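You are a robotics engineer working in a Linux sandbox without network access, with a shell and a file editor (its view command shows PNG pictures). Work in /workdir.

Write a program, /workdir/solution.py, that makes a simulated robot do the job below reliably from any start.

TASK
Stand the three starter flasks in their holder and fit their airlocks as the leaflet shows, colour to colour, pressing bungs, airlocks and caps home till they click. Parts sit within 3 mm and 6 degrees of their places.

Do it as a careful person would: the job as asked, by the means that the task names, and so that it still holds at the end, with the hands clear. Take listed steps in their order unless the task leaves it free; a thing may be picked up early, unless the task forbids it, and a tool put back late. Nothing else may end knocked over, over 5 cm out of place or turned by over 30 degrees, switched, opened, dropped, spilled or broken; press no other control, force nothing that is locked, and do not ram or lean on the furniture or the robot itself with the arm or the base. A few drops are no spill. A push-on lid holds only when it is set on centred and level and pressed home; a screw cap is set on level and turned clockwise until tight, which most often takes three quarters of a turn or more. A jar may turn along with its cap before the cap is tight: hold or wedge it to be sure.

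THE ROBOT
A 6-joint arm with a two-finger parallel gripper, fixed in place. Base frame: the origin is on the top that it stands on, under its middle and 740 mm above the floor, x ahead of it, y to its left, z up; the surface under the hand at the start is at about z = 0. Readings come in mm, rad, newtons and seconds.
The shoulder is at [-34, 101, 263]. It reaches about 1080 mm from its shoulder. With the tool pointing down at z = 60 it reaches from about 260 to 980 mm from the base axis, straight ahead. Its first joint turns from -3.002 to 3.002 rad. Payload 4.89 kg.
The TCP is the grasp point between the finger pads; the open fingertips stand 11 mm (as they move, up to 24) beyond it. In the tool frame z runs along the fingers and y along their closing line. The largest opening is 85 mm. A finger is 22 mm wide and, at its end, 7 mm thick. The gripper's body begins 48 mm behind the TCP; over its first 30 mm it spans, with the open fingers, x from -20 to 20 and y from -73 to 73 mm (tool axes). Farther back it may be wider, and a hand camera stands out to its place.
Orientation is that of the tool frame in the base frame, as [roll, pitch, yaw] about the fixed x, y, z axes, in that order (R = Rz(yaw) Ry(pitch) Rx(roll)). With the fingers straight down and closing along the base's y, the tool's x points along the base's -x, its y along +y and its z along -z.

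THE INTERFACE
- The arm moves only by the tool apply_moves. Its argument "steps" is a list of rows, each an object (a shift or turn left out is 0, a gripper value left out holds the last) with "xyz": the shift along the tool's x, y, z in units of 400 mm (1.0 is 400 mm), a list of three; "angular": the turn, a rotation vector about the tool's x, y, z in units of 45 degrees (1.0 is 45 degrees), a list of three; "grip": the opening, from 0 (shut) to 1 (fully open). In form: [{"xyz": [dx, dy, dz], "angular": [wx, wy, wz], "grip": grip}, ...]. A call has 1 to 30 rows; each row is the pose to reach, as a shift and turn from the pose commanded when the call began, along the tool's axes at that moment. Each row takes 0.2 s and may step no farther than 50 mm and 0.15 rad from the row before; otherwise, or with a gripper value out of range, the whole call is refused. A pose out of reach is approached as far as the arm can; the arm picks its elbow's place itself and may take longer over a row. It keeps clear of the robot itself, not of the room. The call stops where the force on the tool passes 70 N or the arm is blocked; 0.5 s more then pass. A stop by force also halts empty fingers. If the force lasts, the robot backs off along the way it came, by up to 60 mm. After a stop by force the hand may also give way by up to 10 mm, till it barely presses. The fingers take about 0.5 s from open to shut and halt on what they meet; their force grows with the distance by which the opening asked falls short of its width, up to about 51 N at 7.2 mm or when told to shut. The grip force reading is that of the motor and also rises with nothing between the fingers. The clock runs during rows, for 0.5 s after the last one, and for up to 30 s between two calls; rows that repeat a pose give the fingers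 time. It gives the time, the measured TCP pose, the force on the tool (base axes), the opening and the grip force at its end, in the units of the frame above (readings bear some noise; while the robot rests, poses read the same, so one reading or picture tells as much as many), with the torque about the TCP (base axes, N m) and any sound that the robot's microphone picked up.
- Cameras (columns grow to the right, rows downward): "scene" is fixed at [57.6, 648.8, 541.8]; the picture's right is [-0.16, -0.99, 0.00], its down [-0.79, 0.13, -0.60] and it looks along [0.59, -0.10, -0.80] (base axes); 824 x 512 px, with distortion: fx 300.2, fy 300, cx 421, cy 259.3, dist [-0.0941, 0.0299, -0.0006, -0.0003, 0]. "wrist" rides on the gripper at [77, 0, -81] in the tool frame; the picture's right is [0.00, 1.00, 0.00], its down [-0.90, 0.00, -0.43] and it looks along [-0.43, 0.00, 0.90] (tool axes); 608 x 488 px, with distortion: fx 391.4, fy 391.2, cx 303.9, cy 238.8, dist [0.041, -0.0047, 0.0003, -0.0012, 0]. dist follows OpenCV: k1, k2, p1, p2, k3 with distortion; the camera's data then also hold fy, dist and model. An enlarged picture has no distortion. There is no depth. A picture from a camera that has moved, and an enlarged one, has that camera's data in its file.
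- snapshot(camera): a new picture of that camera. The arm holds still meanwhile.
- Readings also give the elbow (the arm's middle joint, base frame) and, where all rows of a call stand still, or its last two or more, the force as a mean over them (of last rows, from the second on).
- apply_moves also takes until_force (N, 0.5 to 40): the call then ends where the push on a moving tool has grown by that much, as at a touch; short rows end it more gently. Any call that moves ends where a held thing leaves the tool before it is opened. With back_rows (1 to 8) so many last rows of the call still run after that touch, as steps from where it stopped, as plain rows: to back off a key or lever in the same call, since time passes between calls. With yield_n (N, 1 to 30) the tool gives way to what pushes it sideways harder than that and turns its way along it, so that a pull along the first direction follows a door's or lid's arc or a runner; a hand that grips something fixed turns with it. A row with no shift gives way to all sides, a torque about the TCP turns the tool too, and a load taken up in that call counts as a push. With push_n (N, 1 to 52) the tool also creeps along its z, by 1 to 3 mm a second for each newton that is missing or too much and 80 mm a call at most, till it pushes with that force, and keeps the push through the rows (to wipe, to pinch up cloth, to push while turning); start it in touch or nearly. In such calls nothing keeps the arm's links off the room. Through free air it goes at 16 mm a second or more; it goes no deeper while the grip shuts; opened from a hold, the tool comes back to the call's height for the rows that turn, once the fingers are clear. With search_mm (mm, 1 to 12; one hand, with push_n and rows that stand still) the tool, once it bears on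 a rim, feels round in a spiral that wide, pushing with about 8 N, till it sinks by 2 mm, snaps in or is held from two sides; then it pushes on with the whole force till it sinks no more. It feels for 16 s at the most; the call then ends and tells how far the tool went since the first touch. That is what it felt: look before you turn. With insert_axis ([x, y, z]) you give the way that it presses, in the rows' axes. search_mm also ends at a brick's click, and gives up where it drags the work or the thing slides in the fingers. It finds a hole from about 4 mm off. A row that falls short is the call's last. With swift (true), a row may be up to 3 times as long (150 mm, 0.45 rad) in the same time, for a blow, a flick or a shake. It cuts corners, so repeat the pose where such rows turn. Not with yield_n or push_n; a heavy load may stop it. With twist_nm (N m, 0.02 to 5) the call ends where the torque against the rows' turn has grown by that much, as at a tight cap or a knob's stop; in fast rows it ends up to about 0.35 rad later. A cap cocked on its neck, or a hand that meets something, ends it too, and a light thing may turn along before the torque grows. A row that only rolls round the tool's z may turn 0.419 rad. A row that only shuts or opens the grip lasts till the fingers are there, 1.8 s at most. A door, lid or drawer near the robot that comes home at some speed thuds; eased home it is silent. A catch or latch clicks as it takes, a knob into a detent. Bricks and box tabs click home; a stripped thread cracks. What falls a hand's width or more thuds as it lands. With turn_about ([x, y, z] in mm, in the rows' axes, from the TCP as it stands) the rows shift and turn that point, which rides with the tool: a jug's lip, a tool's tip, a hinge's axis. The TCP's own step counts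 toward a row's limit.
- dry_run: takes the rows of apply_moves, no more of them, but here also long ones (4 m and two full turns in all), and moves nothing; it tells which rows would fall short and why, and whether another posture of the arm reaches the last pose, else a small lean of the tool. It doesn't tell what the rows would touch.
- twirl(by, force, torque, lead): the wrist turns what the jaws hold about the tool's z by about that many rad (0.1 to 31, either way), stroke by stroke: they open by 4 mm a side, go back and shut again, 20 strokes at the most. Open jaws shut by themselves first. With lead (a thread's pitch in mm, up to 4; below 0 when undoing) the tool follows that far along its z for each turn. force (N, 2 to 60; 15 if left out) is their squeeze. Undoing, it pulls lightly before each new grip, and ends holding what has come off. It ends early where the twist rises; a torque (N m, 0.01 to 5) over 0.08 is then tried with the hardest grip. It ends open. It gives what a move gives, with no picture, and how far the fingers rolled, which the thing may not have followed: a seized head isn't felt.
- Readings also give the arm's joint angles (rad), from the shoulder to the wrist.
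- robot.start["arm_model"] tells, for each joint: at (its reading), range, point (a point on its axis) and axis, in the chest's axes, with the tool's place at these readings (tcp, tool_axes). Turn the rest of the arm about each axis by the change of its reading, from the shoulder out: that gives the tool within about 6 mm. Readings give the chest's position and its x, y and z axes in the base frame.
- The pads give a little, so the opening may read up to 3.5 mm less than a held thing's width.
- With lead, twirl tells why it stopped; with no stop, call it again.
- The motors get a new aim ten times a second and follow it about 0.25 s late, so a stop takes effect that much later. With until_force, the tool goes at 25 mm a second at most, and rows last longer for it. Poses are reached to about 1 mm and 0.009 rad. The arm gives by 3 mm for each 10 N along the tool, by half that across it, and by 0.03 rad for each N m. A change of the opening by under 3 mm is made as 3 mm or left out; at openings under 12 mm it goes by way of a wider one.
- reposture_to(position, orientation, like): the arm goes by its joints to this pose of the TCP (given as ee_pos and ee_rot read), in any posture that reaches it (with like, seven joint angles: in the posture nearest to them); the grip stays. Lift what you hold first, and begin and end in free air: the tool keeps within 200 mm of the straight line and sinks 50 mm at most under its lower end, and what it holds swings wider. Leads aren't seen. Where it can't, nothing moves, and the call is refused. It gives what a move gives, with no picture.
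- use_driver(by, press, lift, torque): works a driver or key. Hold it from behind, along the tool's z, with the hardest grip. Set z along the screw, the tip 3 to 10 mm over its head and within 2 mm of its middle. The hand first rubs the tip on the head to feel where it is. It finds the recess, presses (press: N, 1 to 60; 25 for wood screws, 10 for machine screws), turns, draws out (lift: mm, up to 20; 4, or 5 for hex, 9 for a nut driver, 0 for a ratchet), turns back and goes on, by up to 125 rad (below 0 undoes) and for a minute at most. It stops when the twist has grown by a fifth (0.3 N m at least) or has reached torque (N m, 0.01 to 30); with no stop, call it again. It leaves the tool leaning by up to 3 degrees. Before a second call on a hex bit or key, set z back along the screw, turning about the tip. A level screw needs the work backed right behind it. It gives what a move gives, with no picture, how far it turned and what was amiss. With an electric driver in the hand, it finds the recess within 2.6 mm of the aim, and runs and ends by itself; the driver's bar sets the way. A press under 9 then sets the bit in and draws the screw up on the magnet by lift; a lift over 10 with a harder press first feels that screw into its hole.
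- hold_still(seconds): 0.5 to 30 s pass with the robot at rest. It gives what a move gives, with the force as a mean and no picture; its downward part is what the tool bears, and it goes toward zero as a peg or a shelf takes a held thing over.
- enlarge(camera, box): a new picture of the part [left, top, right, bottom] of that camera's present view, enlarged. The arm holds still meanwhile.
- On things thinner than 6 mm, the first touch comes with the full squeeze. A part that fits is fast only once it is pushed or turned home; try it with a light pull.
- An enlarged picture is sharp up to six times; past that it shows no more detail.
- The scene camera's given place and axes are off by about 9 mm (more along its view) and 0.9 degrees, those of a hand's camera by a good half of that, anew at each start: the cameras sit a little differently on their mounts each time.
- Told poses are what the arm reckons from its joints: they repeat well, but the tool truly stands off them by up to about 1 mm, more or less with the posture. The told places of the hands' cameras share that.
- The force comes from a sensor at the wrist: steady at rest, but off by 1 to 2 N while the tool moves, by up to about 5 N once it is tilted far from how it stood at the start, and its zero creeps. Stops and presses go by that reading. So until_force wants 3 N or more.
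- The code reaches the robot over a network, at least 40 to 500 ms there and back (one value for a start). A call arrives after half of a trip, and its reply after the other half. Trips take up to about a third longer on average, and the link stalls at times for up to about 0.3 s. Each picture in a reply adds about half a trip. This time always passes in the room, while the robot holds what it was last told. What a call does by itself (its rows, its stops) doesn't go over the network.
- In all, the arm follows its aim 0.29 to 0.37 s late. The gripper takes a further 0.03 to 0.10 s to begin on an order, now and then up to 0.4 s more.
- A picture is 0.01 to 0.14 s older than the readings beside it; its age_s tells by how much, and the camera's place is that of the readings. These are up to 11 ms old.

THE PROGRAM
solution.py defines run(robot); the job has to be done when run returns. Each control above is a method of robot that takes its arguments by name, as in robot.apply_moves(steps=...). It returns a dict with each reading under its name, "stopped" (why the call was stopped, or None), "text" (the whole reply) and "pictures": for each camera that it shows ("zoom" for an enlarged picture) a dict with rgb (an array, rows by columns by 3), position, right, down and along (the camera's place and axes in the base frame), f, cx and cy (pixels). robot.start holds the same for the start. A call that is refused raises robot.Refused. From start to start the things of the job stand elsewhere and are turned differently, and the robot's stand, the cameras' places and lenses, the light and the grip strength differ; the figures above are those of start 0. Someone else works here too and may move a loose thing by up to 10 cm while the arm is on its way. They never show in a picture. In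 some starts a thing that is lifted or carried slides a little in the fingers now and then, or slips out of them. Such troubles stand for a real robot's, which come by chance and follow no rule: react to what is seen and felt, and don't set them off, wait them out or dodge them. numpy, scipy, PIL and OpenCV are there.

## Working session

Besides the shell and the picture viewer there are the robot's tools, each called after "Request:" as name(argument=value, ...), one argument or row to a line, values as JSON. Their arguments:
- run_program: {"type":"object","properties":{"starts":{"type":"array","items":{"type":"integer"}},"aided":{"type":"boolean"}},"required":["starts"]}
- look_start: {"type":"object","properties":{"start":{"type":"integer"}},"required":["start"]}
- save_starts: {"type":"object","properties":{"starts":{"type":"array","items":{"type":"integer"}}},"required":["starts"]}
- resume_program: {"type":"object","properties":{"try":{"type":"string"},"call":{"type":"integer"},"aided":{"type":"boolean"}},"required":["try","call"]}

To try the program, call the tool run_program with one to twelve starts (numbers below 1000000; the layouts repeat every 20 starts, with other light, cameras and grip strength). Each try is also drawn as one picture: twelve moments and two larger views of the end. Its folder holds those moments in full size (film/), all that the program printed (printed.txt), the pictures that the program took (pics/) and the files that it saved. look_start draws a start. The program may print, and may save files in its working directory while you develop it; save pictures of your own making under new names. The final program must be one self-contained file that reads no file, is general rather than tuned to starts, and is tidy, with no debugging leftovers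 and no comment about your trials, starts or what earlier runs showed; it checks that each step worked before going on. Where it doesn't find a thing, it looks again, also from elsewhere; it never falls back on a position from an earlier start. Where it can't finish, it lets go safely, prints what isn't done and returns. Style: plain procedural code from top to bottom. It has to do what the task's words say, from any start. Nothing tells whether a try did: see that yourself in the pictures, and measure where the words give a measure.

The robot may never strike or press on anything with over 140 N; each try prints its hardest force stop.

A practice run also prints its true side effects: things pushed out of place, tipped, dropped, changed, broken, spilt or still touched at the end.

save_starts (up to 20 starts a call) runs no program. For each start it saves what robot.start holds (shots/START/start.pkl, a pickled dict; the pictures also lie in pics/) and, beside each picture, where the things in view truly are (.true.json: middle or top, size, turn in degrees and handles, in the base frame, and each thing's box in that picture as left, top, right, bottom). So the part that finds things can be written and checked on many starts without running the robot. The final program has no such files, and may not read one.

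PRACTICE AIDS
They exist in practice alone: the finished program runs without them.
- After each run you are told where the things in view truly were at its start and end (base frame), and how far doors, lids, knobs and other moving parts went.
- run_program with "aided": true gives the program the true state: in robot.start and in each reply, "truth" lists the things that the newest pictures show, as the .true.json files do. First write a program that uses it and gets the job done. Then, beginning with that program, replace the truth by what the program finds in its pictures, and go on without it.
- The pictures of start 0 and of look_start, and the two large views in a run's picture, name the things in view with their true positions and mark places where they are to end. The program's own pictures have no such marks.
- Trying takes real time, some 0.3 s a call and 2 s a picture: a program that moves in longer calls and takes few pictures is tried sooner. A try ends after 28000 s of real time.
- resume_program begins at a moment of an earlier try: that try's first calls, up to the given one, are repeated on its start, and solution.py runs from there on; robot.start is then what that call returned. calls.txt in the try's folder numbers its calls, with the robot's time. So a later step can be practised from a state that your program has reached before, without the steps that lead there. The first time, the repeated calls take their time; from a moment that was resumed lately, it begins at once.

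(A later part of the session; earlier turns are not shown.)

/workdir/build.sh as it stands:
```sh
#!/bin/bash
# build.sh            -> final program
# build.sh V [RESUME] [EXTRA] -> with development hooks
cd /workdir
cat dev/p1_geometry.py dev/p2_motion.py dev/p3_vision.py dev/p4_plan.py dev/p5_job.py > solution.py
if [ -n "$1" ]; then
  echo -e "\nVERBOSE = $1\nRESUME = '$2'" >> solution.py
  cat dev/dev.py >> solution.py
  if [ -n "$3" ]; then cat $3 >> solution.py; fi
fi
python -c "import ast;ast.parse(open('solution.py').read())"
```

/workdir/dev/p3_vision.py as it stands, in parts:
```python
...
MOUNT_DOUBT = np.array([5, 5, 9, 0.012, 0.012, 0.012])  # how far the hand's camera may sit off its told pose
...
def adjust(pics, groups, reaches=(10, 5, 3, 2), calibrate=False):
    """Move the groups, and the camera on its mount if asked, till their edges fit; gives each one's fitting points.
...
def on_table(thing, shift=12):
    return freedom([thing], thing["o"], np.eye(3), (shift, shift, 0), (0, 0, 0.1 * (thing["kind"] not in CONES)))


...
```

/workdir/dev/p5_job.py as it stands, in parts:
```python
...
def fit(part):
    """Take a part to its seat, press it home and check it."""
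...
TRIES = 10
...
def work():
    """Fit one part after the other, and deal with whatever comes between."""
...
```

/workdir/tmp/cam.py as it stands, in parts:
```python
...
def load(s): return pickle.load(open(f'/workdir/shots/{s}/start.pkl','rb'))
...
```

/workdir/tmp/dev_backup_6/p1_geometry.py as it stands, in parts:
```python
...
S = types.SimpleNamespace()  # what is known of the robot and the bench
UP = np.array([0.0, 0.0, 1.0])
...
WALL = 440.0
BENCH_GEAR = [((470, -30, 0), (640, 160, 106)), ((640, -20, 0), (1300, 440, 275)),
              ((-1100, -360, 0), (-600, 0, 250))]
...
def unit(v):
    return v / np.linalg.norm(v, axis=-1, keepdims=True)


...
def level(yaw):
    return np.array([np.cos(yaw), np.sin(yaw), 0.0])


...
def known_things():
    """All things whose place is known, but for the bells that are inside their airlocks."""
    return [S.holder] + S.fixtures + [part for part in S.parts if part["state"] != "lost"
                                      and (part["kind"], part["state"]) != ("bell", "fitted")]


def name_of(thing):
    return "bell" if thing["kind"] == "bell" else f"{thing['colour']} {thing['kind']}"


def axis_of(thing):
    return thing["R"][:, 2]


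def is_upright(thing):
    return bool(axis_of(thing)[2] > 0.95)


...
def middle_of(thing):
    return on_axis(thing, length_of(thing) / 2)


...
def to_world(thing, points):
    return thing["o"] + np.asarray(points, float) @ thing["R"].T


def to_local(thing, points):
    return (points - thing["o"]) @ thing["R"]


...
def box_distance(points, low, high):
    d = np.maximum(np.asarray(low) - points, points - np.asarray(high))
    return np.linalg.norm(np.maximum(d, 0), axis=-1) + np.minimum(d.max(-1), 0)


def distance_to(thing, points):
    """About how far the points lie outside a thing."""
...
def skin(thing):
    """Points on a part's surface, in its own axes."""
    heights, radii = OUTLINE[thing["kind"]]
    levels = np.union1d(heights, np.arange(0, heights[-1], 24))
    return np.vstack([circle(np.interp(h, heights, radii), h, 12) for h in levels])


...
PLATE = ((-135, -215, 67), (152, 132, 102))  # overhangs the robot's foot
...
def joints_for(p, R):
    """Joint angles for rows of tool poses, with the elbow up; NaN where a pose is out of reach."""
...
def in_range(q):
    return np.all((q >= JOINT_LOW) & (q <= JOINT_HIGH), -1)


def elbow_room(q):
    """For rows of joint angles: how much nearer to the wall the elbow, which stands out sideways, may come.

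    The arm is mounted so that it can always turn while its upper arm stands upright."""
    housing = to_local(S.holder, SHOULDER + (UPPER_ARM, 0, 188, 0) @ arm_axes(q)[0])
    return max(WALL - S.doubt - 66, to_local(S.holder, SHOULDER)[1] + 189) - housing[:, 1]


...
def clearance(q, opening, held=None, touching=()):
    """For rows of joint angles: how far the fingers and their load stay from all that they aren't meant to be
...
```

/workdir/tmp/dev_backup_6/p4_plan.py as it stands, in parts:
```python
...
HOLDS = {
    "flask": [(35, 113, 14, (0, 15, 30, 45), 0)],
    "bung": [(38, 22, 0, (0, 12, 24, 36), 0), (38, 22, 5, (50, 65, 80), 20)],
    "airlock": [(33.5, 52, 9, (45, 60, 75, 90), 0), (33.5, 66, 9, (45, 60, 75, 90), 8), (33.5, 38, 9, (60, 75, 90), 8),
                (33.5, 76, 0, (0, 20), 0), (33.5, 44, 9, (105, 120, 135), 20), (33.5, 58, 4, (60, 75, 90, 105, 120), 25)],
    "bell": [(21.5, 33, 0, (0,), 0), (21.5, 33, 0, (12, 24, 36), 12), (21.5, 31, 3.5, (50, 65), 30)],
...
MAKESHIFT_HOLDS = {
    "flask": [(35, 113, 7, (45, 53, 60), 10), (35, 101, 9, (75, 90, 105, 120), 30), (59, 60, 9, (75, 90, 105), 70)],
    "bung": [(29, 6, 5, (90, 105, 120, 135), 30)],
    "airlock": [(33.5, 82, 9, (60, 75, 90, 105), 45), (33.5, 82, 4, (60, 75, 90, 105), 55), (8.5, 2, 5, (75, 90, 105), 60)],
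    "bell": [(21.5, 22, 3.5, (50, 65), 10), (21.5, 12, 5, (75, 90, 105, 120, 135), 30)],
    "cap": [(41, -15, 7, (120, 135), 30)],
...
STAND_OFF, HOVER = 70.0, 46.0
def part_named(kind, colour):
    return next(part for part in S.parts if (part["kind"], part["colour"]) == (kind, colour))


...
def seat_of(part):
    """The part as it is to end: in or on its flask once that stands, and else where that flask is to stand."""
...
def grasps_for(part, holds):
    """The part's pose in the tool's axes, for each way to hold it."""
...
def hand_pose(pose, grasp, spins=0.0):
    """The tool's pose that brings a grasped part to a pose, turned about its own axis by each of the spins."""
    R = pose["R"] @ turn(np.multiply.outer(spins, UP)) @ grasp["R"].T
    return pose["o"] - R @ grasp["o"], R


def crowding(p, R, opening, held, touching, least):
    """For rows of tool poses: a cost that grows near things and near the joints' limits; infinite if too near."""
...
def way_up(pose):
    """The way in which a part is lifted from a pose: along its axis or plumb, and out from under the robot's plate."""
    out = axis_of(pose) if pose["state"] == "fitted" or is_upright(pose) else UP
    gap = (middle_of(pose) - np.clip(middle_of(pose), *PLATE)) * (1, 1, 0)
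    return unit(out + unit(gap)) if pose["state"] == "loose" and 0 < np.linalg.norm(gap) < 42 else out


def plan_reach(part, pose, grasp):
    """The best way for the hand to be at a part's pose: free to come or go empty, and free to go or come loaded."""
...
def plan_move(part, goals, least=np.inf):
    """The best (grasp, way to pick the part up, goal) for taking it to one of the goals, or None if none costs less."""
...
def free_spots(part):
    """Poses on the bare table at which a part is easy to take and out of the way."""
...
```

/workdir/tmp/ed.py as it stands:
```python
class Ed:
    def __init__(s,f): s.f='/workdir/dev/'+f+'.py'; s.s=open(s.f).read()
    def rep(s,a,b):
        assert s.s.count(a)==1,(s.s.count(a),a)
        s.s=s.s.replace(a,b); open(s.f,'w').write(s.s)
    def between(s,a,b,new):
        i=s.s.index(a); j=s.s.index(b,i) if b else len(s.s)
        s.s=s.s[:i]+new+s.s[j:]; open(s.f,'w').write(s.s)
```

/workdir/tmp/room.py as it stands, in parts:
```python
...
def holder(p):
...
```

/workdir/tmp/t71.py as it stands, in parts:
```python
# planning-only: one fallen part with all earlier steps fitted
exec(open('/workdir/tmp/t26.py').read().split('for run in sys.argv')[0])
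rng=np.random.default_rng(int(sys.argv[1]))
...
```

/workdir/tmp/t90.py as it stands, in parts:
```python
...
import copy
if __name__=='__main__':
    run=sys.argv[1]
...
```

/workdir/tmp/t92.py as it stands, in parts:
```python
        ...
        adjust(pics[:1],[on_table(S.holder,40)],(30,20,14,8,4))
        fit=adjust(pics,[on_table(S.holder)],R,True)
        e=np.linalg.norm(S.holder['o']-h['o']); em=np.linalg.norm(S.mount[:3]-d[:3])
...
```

```bash
cd /workdir && python - <<'EOF'
import sys; sys.path.insert(0,'/workdir/tmp')
from ed import Ed
e=Ed('p5_job')
e.rep('''    adjust(pics, [on_table(S.holder)], (22, 14, 8, 6, 3, 2), calibrate=True)
    S.mount_slack = 2.0
''','''    calibrate_camera(pics)
''')
e.rep('''def survey():
''','''def calibrate_camera(pics):
    """Find how the camera sits on the hand from views of the holder; begin anew from other guesses while few edges fit."""
    first, fits = dict(S.holder), []
    for attempt in range(10):
        S.mount = S.random.normal(size=6) * MOUNT_DOUBT * (attempt > 0)
        S.holder.update(first)
        fitting = adjust(pics, [on_table(S.holder)], (22, 14, 8, 6, 3, 2), calibrate=True)[0]
        fits.append((fitting, S.mount, dict(S.holder)))
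        if fitting > 180 * len(pics):
            break
    _, S.mount, S.holder = max(fits, key=lambda fit: fit[0])
    S.mount_slack = 2.0


def survey():
''')
EOF
sed -i 's/        fit=adjust(pics,\[on_table(S.holder)\],R,True)/        S.mount_slack=7.; calibrate_camera(pics); S.mount_slack=7.; fit=adjust(pics,[on_table(S.holder)],(2,),True)/' tmp/t92.py
export OMP_NUM_THREADS=1; (python tmp/t92.py 0 "(22,14,8,6,3,2)" > tmp/o0.txt 2>&1 & python tmp/t92.py 1 "(22,14,8,6,3,2)" > tmp/o1.txt 2>&1; wait); cat tmp/o0.txt tmp/o1.txt | wc -l;  cat tmp/o0.txt tmp/o1.txt | grep '!!\|rror'
```

```text
57
061_start64 9 vs final 0.1 0.1 ['0.0/0.0/1892', '0.0/0.0/1891', '41.3/61.9/382 !![15.67 -8.23 -5.44]']
```

View /workdir/runs/071_start1000/film.png

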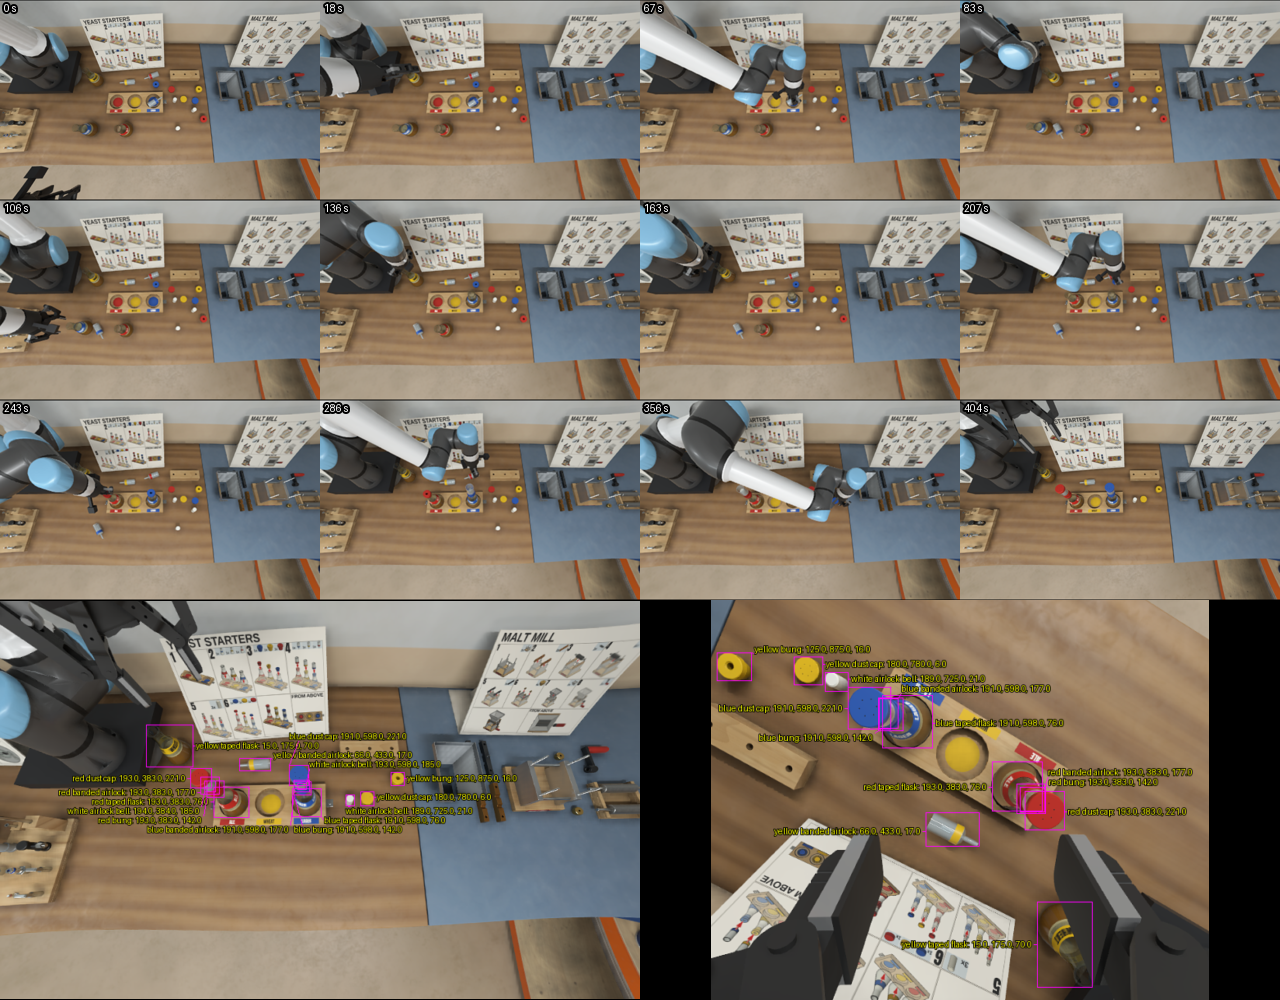

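```bash
cd /workdir && cat tmp/t26.py; ls runs/070_start140/log | grep '^c' | head -8 | tr '\n' ' '; grep -v '^    ' runs/070_start140/full.txt | head -30 | cut -c1-200
```

```text
# planning-only walk through the job from a run's first checkpoint
exec(open('/workdir/tmp/lib.py').read())
import glob
def fake(part,goals,tag):
    plan=plan_move(part,goals)
    if plan is None: raise Trouble('no plan')
    g,pick,goal=plan; pose=release_pose(g,goal); place=plan_reach(part,pose,g)
    p,R=hand_pose(part,g,pick['spin']); S.opening=S.width=pick['opening']
    r1=find_route(joints_for(S.aim_p,S.aim_R),joints_for(p+pick['away'],R))
    S.held,S.grasp,part['state']=part,dict(g,origin=dict(part)),'held'; S.opening=0; S.width=g['width']
    p2,R2=hand_pose(pose,g,place['spin'])
    r2=find_route(joints_for(p+HOVER*pick['out'],R),joints_for(p2+HOVER*place['out'],R2))
    S.held=S.grasp=None; S.aim_p,S.aim_R=p2+place['away'],R2; S.p,S.R=S.aim_p,S.aim_R
    part.update(goal)
    tot=g['cost']+pick['cost']+place['cost']
    out.append(f"{tag}{part['colour'][0]}{part['kind'][:2]} {tot:.0f}"+(f"({g['lowest']},{np.degrees(np.arctan2(-g['R'][0,2],-g['R'][2,2])):.0f}:{g['cost']:.0f}+{pick['cost']:.0f}+{place['cost']:.0f})" if tot>50 else '')+(' NOROUTE1' if r1 is None else '')+(' NOROUTE2' if r2 is None else ''))
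def fit(part): fake(part,[seat_of(part)],'')
def move_aside(part): m=part['moves']; fake(part,free_spots(part),'ASIDE '); part['moves']=m+1
def search(part,*a): part['failures']=99; raise Trouble('lost')
for run in sys.argv[1:]:
    fs=sorted(glob.glob(f'runs/{run}/log/c*.pkl'))
    if not fs: continue
    S.faces={}; vars(S).update(pickle.load(open(fs[0],'rb'))); S.keep_out=BENCH_GEAR; S.doubt=0
    for p in S.parts: p['failures']=p['moves']=0
    out=[]; t=time.time(); work(); print(run,f'{time.time()-t:.0f}s',', '.join(out))
c0020.pkl c0034.pkl c0054.pkl c0074.pkl c0091.pkl c0110.pkl c0127.pkl c0138.pkl survey [190.5 490.9   0. ] [2.9 2.  9.3] [ 0.3  0.1 -0.1] ['leaflet', 'stand'] lost []
  plan blue bung: lean -0 lowest 22 cost 0+0 open 56 away [ 0. -0. 70.]
  plan red cap: lean 24 lowest 1.5 cost 6+3 open 59 away [22.6 17.3 63.9]
  plan bell: lean -0 lowest 33 cost 0+0 open 39.5 away [ 0. -0. 70.]
  plan blue airlock: lean -105 lowest 58 cost 25+32 open 51.5 away [-15.1   7.9  67.9]
== aside blue airlock blue call 20 t 30.4 cpu 28
  plan blue airlock: lean -105 lowest 58 cost 25+32 open 51.5 away [-15.1   7.9  67.9]
  look 23: moved 0 [blue airlock est [194.9 612.4  26.9] tilt 93.2 err [-0.1  0.4  1.9] true tilt 92 z [6.0, 45.0]]
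  load 29: shift [-0.2  0.1  1. ] turn [ 0.1  0.1 -0.3] [blue airlock est [370.7 592.1  62.6] tilt 89.9 err [-0.3  1.1  0.6] true tilt 89 z [42.0, 82.0]]
  look 34: moved 0 [blue airlock est [369.6 591.7  17. ] tilt 90.0 err [-0.4  0.7 -0. ] true tilt 90 z [-2.0, 36.0]]
  done [blue airlock est [369.6 591.7  17. ] tilt 90.0 err [-0.4  0.7 -0. ] true tilt 90 z [-2.0, 36.0]]
  plan blue bung: lean -0 lowest 22 cost 0+0 open 56 away [ 0. -0. 70.]
  plan red cap: lean 24 lowest 1.5 cost 6+3 open 59 away [22.6 17.3 63.9]
  plan bell: lean -0 lowest 33 cost 0+0 open 39.5 away [ 0. -0. 70.]
  plan blue flask: lean -0 lowest 113 cost 0+6 open 53 away [ 0. -0. 70.]
== fit blue flask blue call 34 t 77.7 cpu 31
  plan blue flask: lean -0 lowest 113 cost 0+6 open 53 away [ 0. -0. 70.]
  look 36: moved 0 [blue flask est [353.3 239.1  70. ] tilt 0.0 err [0.3 0.1 0. ] true tilt 0 z [0.0, 140.0]]
  load 42: shift [0.8 0.1 1.9] turn [ 0. -0.  0.] [blue flask est [190.5 598.9 119.6] tilt 0.1 err [-0.5  0.9  1.6] true tilt 0 z [48.0, 188.0]]
  settled 50 height 1.29
  done NO CLICK [blue flask est [190.9 598.7  76. ] tilt 0.3 err [-0.1  0.7  0. ] true tilt 0 z [6.0, 146.0]]
  plan blue bung: lean -0 lowest 22 cost 0+0 open 56 away [ 0. -0. 70.]
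  plan red cap: lean 24 lowest 1.5 cost 6+3 open 59 away [22.6 17.3 63.9]
  plan bell: lean -0 lowest 33 cost 0+0 open 39.5 away [ 0. -0. 70.]
  plan yellow flask: lean 30 lowest 113 cost 8+7 open 53 away [-17.5  30.3  60.6]
== fit yellow flask yellow call 54 t 113.5 cpu 33
  plan yellow flask: lean 30 lowest 113 cost 8+7 open 53 away [-17.5  30.3  60.6]
  look 56: moved 0 [yellow flask est [ 45.6 235.5  70. ] tilt 0.0 err [-1.4  0.5  0. ] true tilt 0 z [0.0, 140.0]]
  load 62: shift [-0.9  0.1 -0.8] turn [-0.   0.2  0. ] [yellow flask est [185.1 496.8 124.9] tilt 4.8 err [-0.9  0.8  0.9] true tilt 5 z [50.0, 197.0]]
  settled 70 height 0.86
```

```bash
cd /workdir && cat > tmp/t93.py <<'EOF'
exec(open('/workdir/tmp/lib.py').read())
S.faces={}; vars(S).update(pickle.load(open('runs/070_start140/log/c0054.pkl','rb')))
part=part_named('flask','yellow'); print(part['o'],[ (f['kind'],f['o']) for f in S.fixtures])
part['o']=np.array([15.,175,0])
print(plan_move(part,[seat_of(part)]) is not None, plan_move(part,free_spots(part)) is not None, way_up(part))
holds=HOLDS['flask']+MAKESHIFT_HOLDS['flask']
for g in grasps_for(part,holds):
    spins=np.arange(48)*np.pi/24
    p,R=hand_pose(part,g,spins); q=joints_for(p,R); v=in_range(q)
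    lean=np.degrees(np.arctan2(-g['R'][0,2],-g['R'][2,2]))
    if not v.any(): print(g['lowest'],round(lean),'no ik'); continue
    f,r=clearance(q[v],g['width'],None,[part]); e=elbow_room(q[v]); ok=(f>0)&(r>3)&(e>0)
    i=np.argmax(np.minimum(np.minimum(f,r),e))
    s=''
    if ok.any():
        out=way_up(part)
        for h in (8,23,46):
            qq=joints_for(p[v][ok]+h*out,R[v][ok]); vv=in_range(qq)
            if vv.any():
                f2,r2=clearance(qq[vv],g['width'],g,[part,S.holder]+S.fixtures); j=np.argmax(np.minimum(f2+4,r2)); s+=f' h{h}: {f2[j]:.1f} {r2[j]:.1f}'
    print(g['lowest'],round(lean),v.sum(),ok.sum(),f'f {f[i]:.1f} r {r[i]:.1f} e {e[i]:.1f}',s,plan_reach(part,part,g) is not None)
EOF
python tmp/t93.py
```

```text
[ 46.33 234.72   0.  ] [('leaflet', array([-35.71, 460.78,   0.  ])), ('stand', array([ 25.11, 795.59,   0.  ]))]
False False [-0. -0.  1.]
113 0 no ik
113 -15 18 0 f 25.8 r -63.9 e -49.7  False
113 15 14 0 f 34.4 r -67.5 e -8.7  False
113 -30 23 10 f 33.1 r 25.5 e 40.0  h8: -20.6 16.0 h23: -20.6 -6.4 h46: -16.0 -20.7 False
113 30 17 6 f 33.1 r 25.5 e 34.6  h8: -20.6 16.0 h23: -20.6 -1.8 h46: -16.0 -20.7 False
113 -45 26 20 f 34.7 r 25.6 e 69.3  h8: -20.6 28.8 h23: -20.6 53.1 h46: -16.0 14.0 False
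113 45 17 9 f 34.7 r 25.6 e 62.1  h8: -20.6 35.7 h23: -20.6 53.1 h46: -16.0 44.0 False
113 -45 26 20 f 33.5 r 33.0 e 80.7  h8: -20.6 44.9 h23: -20.6 52.8 h46: -16.0 63.7 False
113 45 17 9 f 36.5 r 33.0 e 59.3  h8: -20.6 44.9 h23: -20.6 31.8 h46: -16.0 42.6 False
113 -53 28 19 f 39.6 r 33.2 e 70.2  h8: -20.6 41.8 h23: -20.6 48.6 h46: -16.0 46.3 False
113 53 14 3 f 39.6 r 33.2 e 70.2  h8: -20.6 41.8 h23: -20.6 48.6 h46: -16.0 33.8 False
113 -60 29 17 f 42.1 r 33.9 e 86.2  h8: -20.6 44.4 h23: -20.6 60.4 h46: -16.0 63.7 False
113 60 14 2 f 37.6 r 21.0 e 65.2  h8: -21.0 24.6 h23: -21.0 31.4 h46: -16.0 26.7 False
101 -75 31 16 f 31.7 r 34.3 e 123.8  h8: -20.6 23.1 h23: -20.6 29.9 h46: -16.0 49.6 False
101 75 10 0 f 11.2 r -28.3 e -8.3  False
101 -90 32 11 f 28.7 r 34.2 e 169.5  h8: -20.6 35.9 h23: -20.6 18.1 h46: -16.0 47.9 False
101 90 no ik
101 -105 35 0 f 16.6 r -2.4 e 422.5  False
101 105 11 0 f 16.6 r -96.7 e -67.3  False
101 -120 38 0 f 24.7 r -67.9 e 242.4  False
101 120 20 0 f 23.6 r -67.9 e 86.9  False
60 -75 31 5 f 11.3 r 11.0 e 135.8  h8: -20.6 28.2 h23: -20.6 31.9 h46: -16.0 31.9 False
60 75 10 0 f -9.3 r -41.2 e -39.7  False
60 -90 32 2 f 4.5 r 6.7 e 211.1  h8: -20.6 14.4 h23: -20.6 28.6 h46: -16.0 29.0 False
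60 90 no ik
60 -105 35 0 f 2.7 r -42.4 e 233.1  False
60 105 11 0 f -10.5 r -101.9 e -59.5  False
```

```bash
cd /workdir && python - <<'EOF'
import sys; sys.path.insert(0,'/workdir/tmp')
from ed import Ed
e=Ed('p4_plan')
e.between('def way_up(pose):','def plan_reach','''def way_up(pose):
    """The way in which a part is lifted from a pose: along its axis or plumb, and away from the robot's plate."""
    out = axis_of(pose) if pose["state"] == "fitted" or is_upright(pose) else UP
    points = to_world(pose, skin(pose))
    gaps = (points - np.clip(points, *PLATE)) * (1, 1, 0)
    if pose["state"] == "loose" and gaps.any() and np.linalg.norm(gaps, axis=1).min() < 22:
        return unit(out + unit(gaps.mean(0)))
    return out


''')
e.rep('''    for height in (HOVER, HOVER / 2, 8):
        live = np.isfinite(cost)
        if not live.any():
            return None
        cost[live] += crowding(p[live] + height * out, R[live], width, grasp, supports, -2) / 3
''','''    least, i = -2, cost.argmin()
    if pose is part and np.isfinite(cost[i]):  # it may stay as close to things as it is now
        least = min(least, clearance(joints_for(p[i:i + 1], R[i:i + 1]), width, grasp, supports)[0][0] - 2)
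    for height in (HOVER, HOVER / 2, 8):
        live = np.isfinite(cost)
        if not live.any():
            return None
        cost[live] += crowding(p[live] + height * out, R[live], width, grasp, supports, least) / 3
''')
EOF
python tmp/t93.py | head -8
cat > tmp/t94.py <<'EOF'
# displaced parts: is there still a way?
src=open('/workdir/tmp/t26.py').read().split('for run in sys.argv')[0]
exec(src)
import copy
rng=np.random.default_rng(int(sys.argv[1])); N=int(sys.argv[2])
plain_fit=fit
def snapshot(): return [dict(p) for p in S.parts],(S.aim_p,S.aim_R,S.p,S.R,S.opening,S.width)
def restore(s):
    for p,q in zip(S.parts,s[0]): p.clear(); p.update(q)
    S.aim_p,S.aim_R,S.p,S.R,S.opening,S.width=s[1]; S.held=S.grasp=None
class Done(Exception): pass
def tight(part):
    pts=to_world(part,skin(part))
    d=min(distance_to(t,pts).min() for t in known_things() if t is not part)
    b=to_local(S.holder,pts)
    return min(d,(np.linalg.norm(pts[:,:2],axis=1)-130).min(),box_distance(pts,*PLATE).min(),WALL-b[:,1].max(),b[:,1].min()+345,*[box_distance(b,*g).min() for g in BENCH_GEAR])
stats=[0,0]
import builtins
def trial(part):
    global fit,print
    s=snapshot(); n=len(out); cands=[]
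    if part['o'][2]>18 and part['kind']!='airlock' or part['kind']=='airlock' and not part.get('flat'): return
    for k in range(12*N):
        restore(s); d=level(rng.uniform(0,7))*rng.uniform(30,100); part['o']=part['o']+d
        t=tight(part)
        if t>2 and distance_to(S.holder,middle_of(part)*(1,1,0)+15*UP)>5 and distance_to(S.holder,middle_of(part)*(1,1,0))>5: cands.append((t,d))
    cands.sort(key=lambda c:c[0])
    for t,d in cands[:3*N:3]:
        restore(s); part['o']=part['o']+d; where=middle_of(part)
        def f(p):
            plain_fit(p)
            if p is part: raise Done
            if part['failures']>=TRIES: raise Done
        fit=f; print=lambda *a:None
        try: work()
        except Done: pass
        print=builtins.print; fit=outer_fit
        stats[0]+=1
        if part['state']!='fitted' or 'NOROUTE' in ''.join(out[n:]):
            stats[1]+=1; near=min((t for t in known_things() if t is not part),key=lambda t:distance_to(t,where))
            print('  FAIL',run,name_of(part),'at',where,'holder',to_local(S.holder,where),f'tight {t:.0f}','near',near['kind'],near['state'],out[n:],flush=True)
            pickle.dump((run,s[0],s[1],S.parts.index(part) if 0 else [p is part for p in S.parts].index(True),d),open(f'tmp/fail_{sys.argv[1]}_{stats[1]}.pkl','wb'))
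        del out[n:]
    restore(s)
def outer_fit(part): trial(part); plain_fit(part)
fit=outer_fit
if __name__=='__main__':
  for run in sys.argv[3:]:
    fs=sorted(glob.glob(f'runs/{run}/log/c*.pkl'))
    S.faces={}; vars(S).update(pickle.load(open(fs[0],'rb'))); S.keep_out=BENCH_GEAR; S.doubt=0
    for p in S.parts:
        p['failures']=p['moves']=0
        if p['state']=='lost' or run=='061_start62' and name_of(p)=='blue flask': p['failures']=99
    out=[]; t=time.time(); work(); print(run,f'{time.time()-t:.0f}s',stats,flush=True)
EOF
export OMP_NUM_THREADS=1; rm -f tmp/fail_*.pkl
nohup python tmp/t94.py 0 2 $(head -10 tmp/lay.txt) > tmp/o0.txt 2>&1 &
nohup python tmp/t94.py 1 2 $(tail -10 tmp/lay.txt) > tmp/o1.txt 2>&1 &
sleep 500; cat tmp/o0.txt tmp/o1.txt | cut -c1-260
```

```text
[ 46.33 234.72   0.  ] [('leaflet', array([-35.71, 460.78,   0.  ])), ('stand', array([ 25.11, 795.59,   0.  ]))]
True True [-0.    0.71  0.71]
113 0 no ik
113 -15 18 0 f 25.8 r -63.9 e -49.7  False
113 15 14 0 f 34.4 r -67.5 e -8.7  False
113 -30 23 10 f 33.1 r 25.5 e 40.0  h8: -15.0 26.2 h23: -4.5 26.8 h46: 11.7 29.2 True
113 30 17 6 f 33.1 r 25.5 e 34.6  h8: -15.0 26.2 h23: -4.5 26.8 h46: 11.7 29.2 True
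113 -45 26 20 f 34.7 r 25.6 e 69.3  h8: -15.0 30.7 h23: -4.5 53.7 h46: 11.7 72.9 True
051_start40 58s [30, 0]
051_start41 68s [57, 0]
  FAIL 051_start43 blue cap at [139.76 935.06   6.  ] holder [445.03  54.19   6.  ] tight 5 near stand loose ['yca 3']
051_start43 60s [87, 1]
051_start44 63s [117, 1]
051_start45 57s [147, 1]
051_start46 64s [177, 1]
051_start48 52s [207, 1]
051_start50 57s [237, 1]
051_start58 44s [28, 0]
  FAIL 051_start59 red airlock at [ 254.27 1011.49   17.  ] holder [471.84 -61.64  17.  ] tight 13 near stand loose ['bbe 18']
051_start59 56s [58, 1]
061_start62 47s [78, 1]
  FAIL 061_start67 blue cap at [ 60.13 985.69   6.  ] holder [445.87  83.71   6.  ] tight 4 near stand loose ['yca 12']
061_start67 67s [108, 2]
  FAIL 061_start69 blue flask at [1136.02 -397.92   70.  ] holder [-275.53  140.73   70.  ] tight 17 near leaflet loose ['rbu 8']
061_start69 76s [138, 3]
061_start71 56s [168, 3]
061_start72 66s [198, 3]
061_start74 58s [228, 3]
```

```bash
cd /workdir && sleep 130; cat tmp/o0.txt tmp/o1.txt | grep -A1 FAIL | cut -c1-260; tail -qn1 tmp/o0.txt tmp/o1.txt; grep -l . runs/*/full.txt | wc -l; grep -h "moved 99" runs/06*/full.txt runs/07*/full.txt | wc -l
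```

```text
  FAIL 051_start43 blue cap at [139.76 935.06   6.  ] holder [445.03  54.19   6.  ] tight 5 near stand loose ['yca 3']
051_start43 60s [87, 1]
--
  FAIL 051_start55 bell at [142.33 995.87  21.  ] holder [455.2  101.38  21.  ] tight 4 near stand loose ['rbe 18']
051_start55 74s [292, 2]
--
  FAIL 051_start59 red airlock at [ 254.27 1011.49   17.  ] holder [471.84 -61.64  17.  ] tight 13 near stand loose ['bbe 18']
051_start59 56s [58, 1]
--
  FAIL 061_start67 blue cap at [ 60.13 985.69   6.  ] holder [445.87  83.71   6.  ] tight 4 near stand loose ['yca 12']
061_start67 67s [108, 2]
  FAIL 061_start69 blue flask at [1136.02 -397.92   70.  ] holder [-275.53  140.73   70.  ] tight 17 near leaflet loose ['rbu 8']
061_start69 76s [138, 3]
--
  FAIL 061_start77 blue flask at [-46.26 313.49  70.  ] holder [-226.02  189.32   70.  ] tight 4 near flask loose ['bfl 11 NOROUTE2']
061_start77 76s [287, 4]
051_start55 74s [292, 2]
061_start77 76s [287, 4]
133
81
```

```bash
cd /workdir && ./build.sh 0
```

```text
(no output)
```

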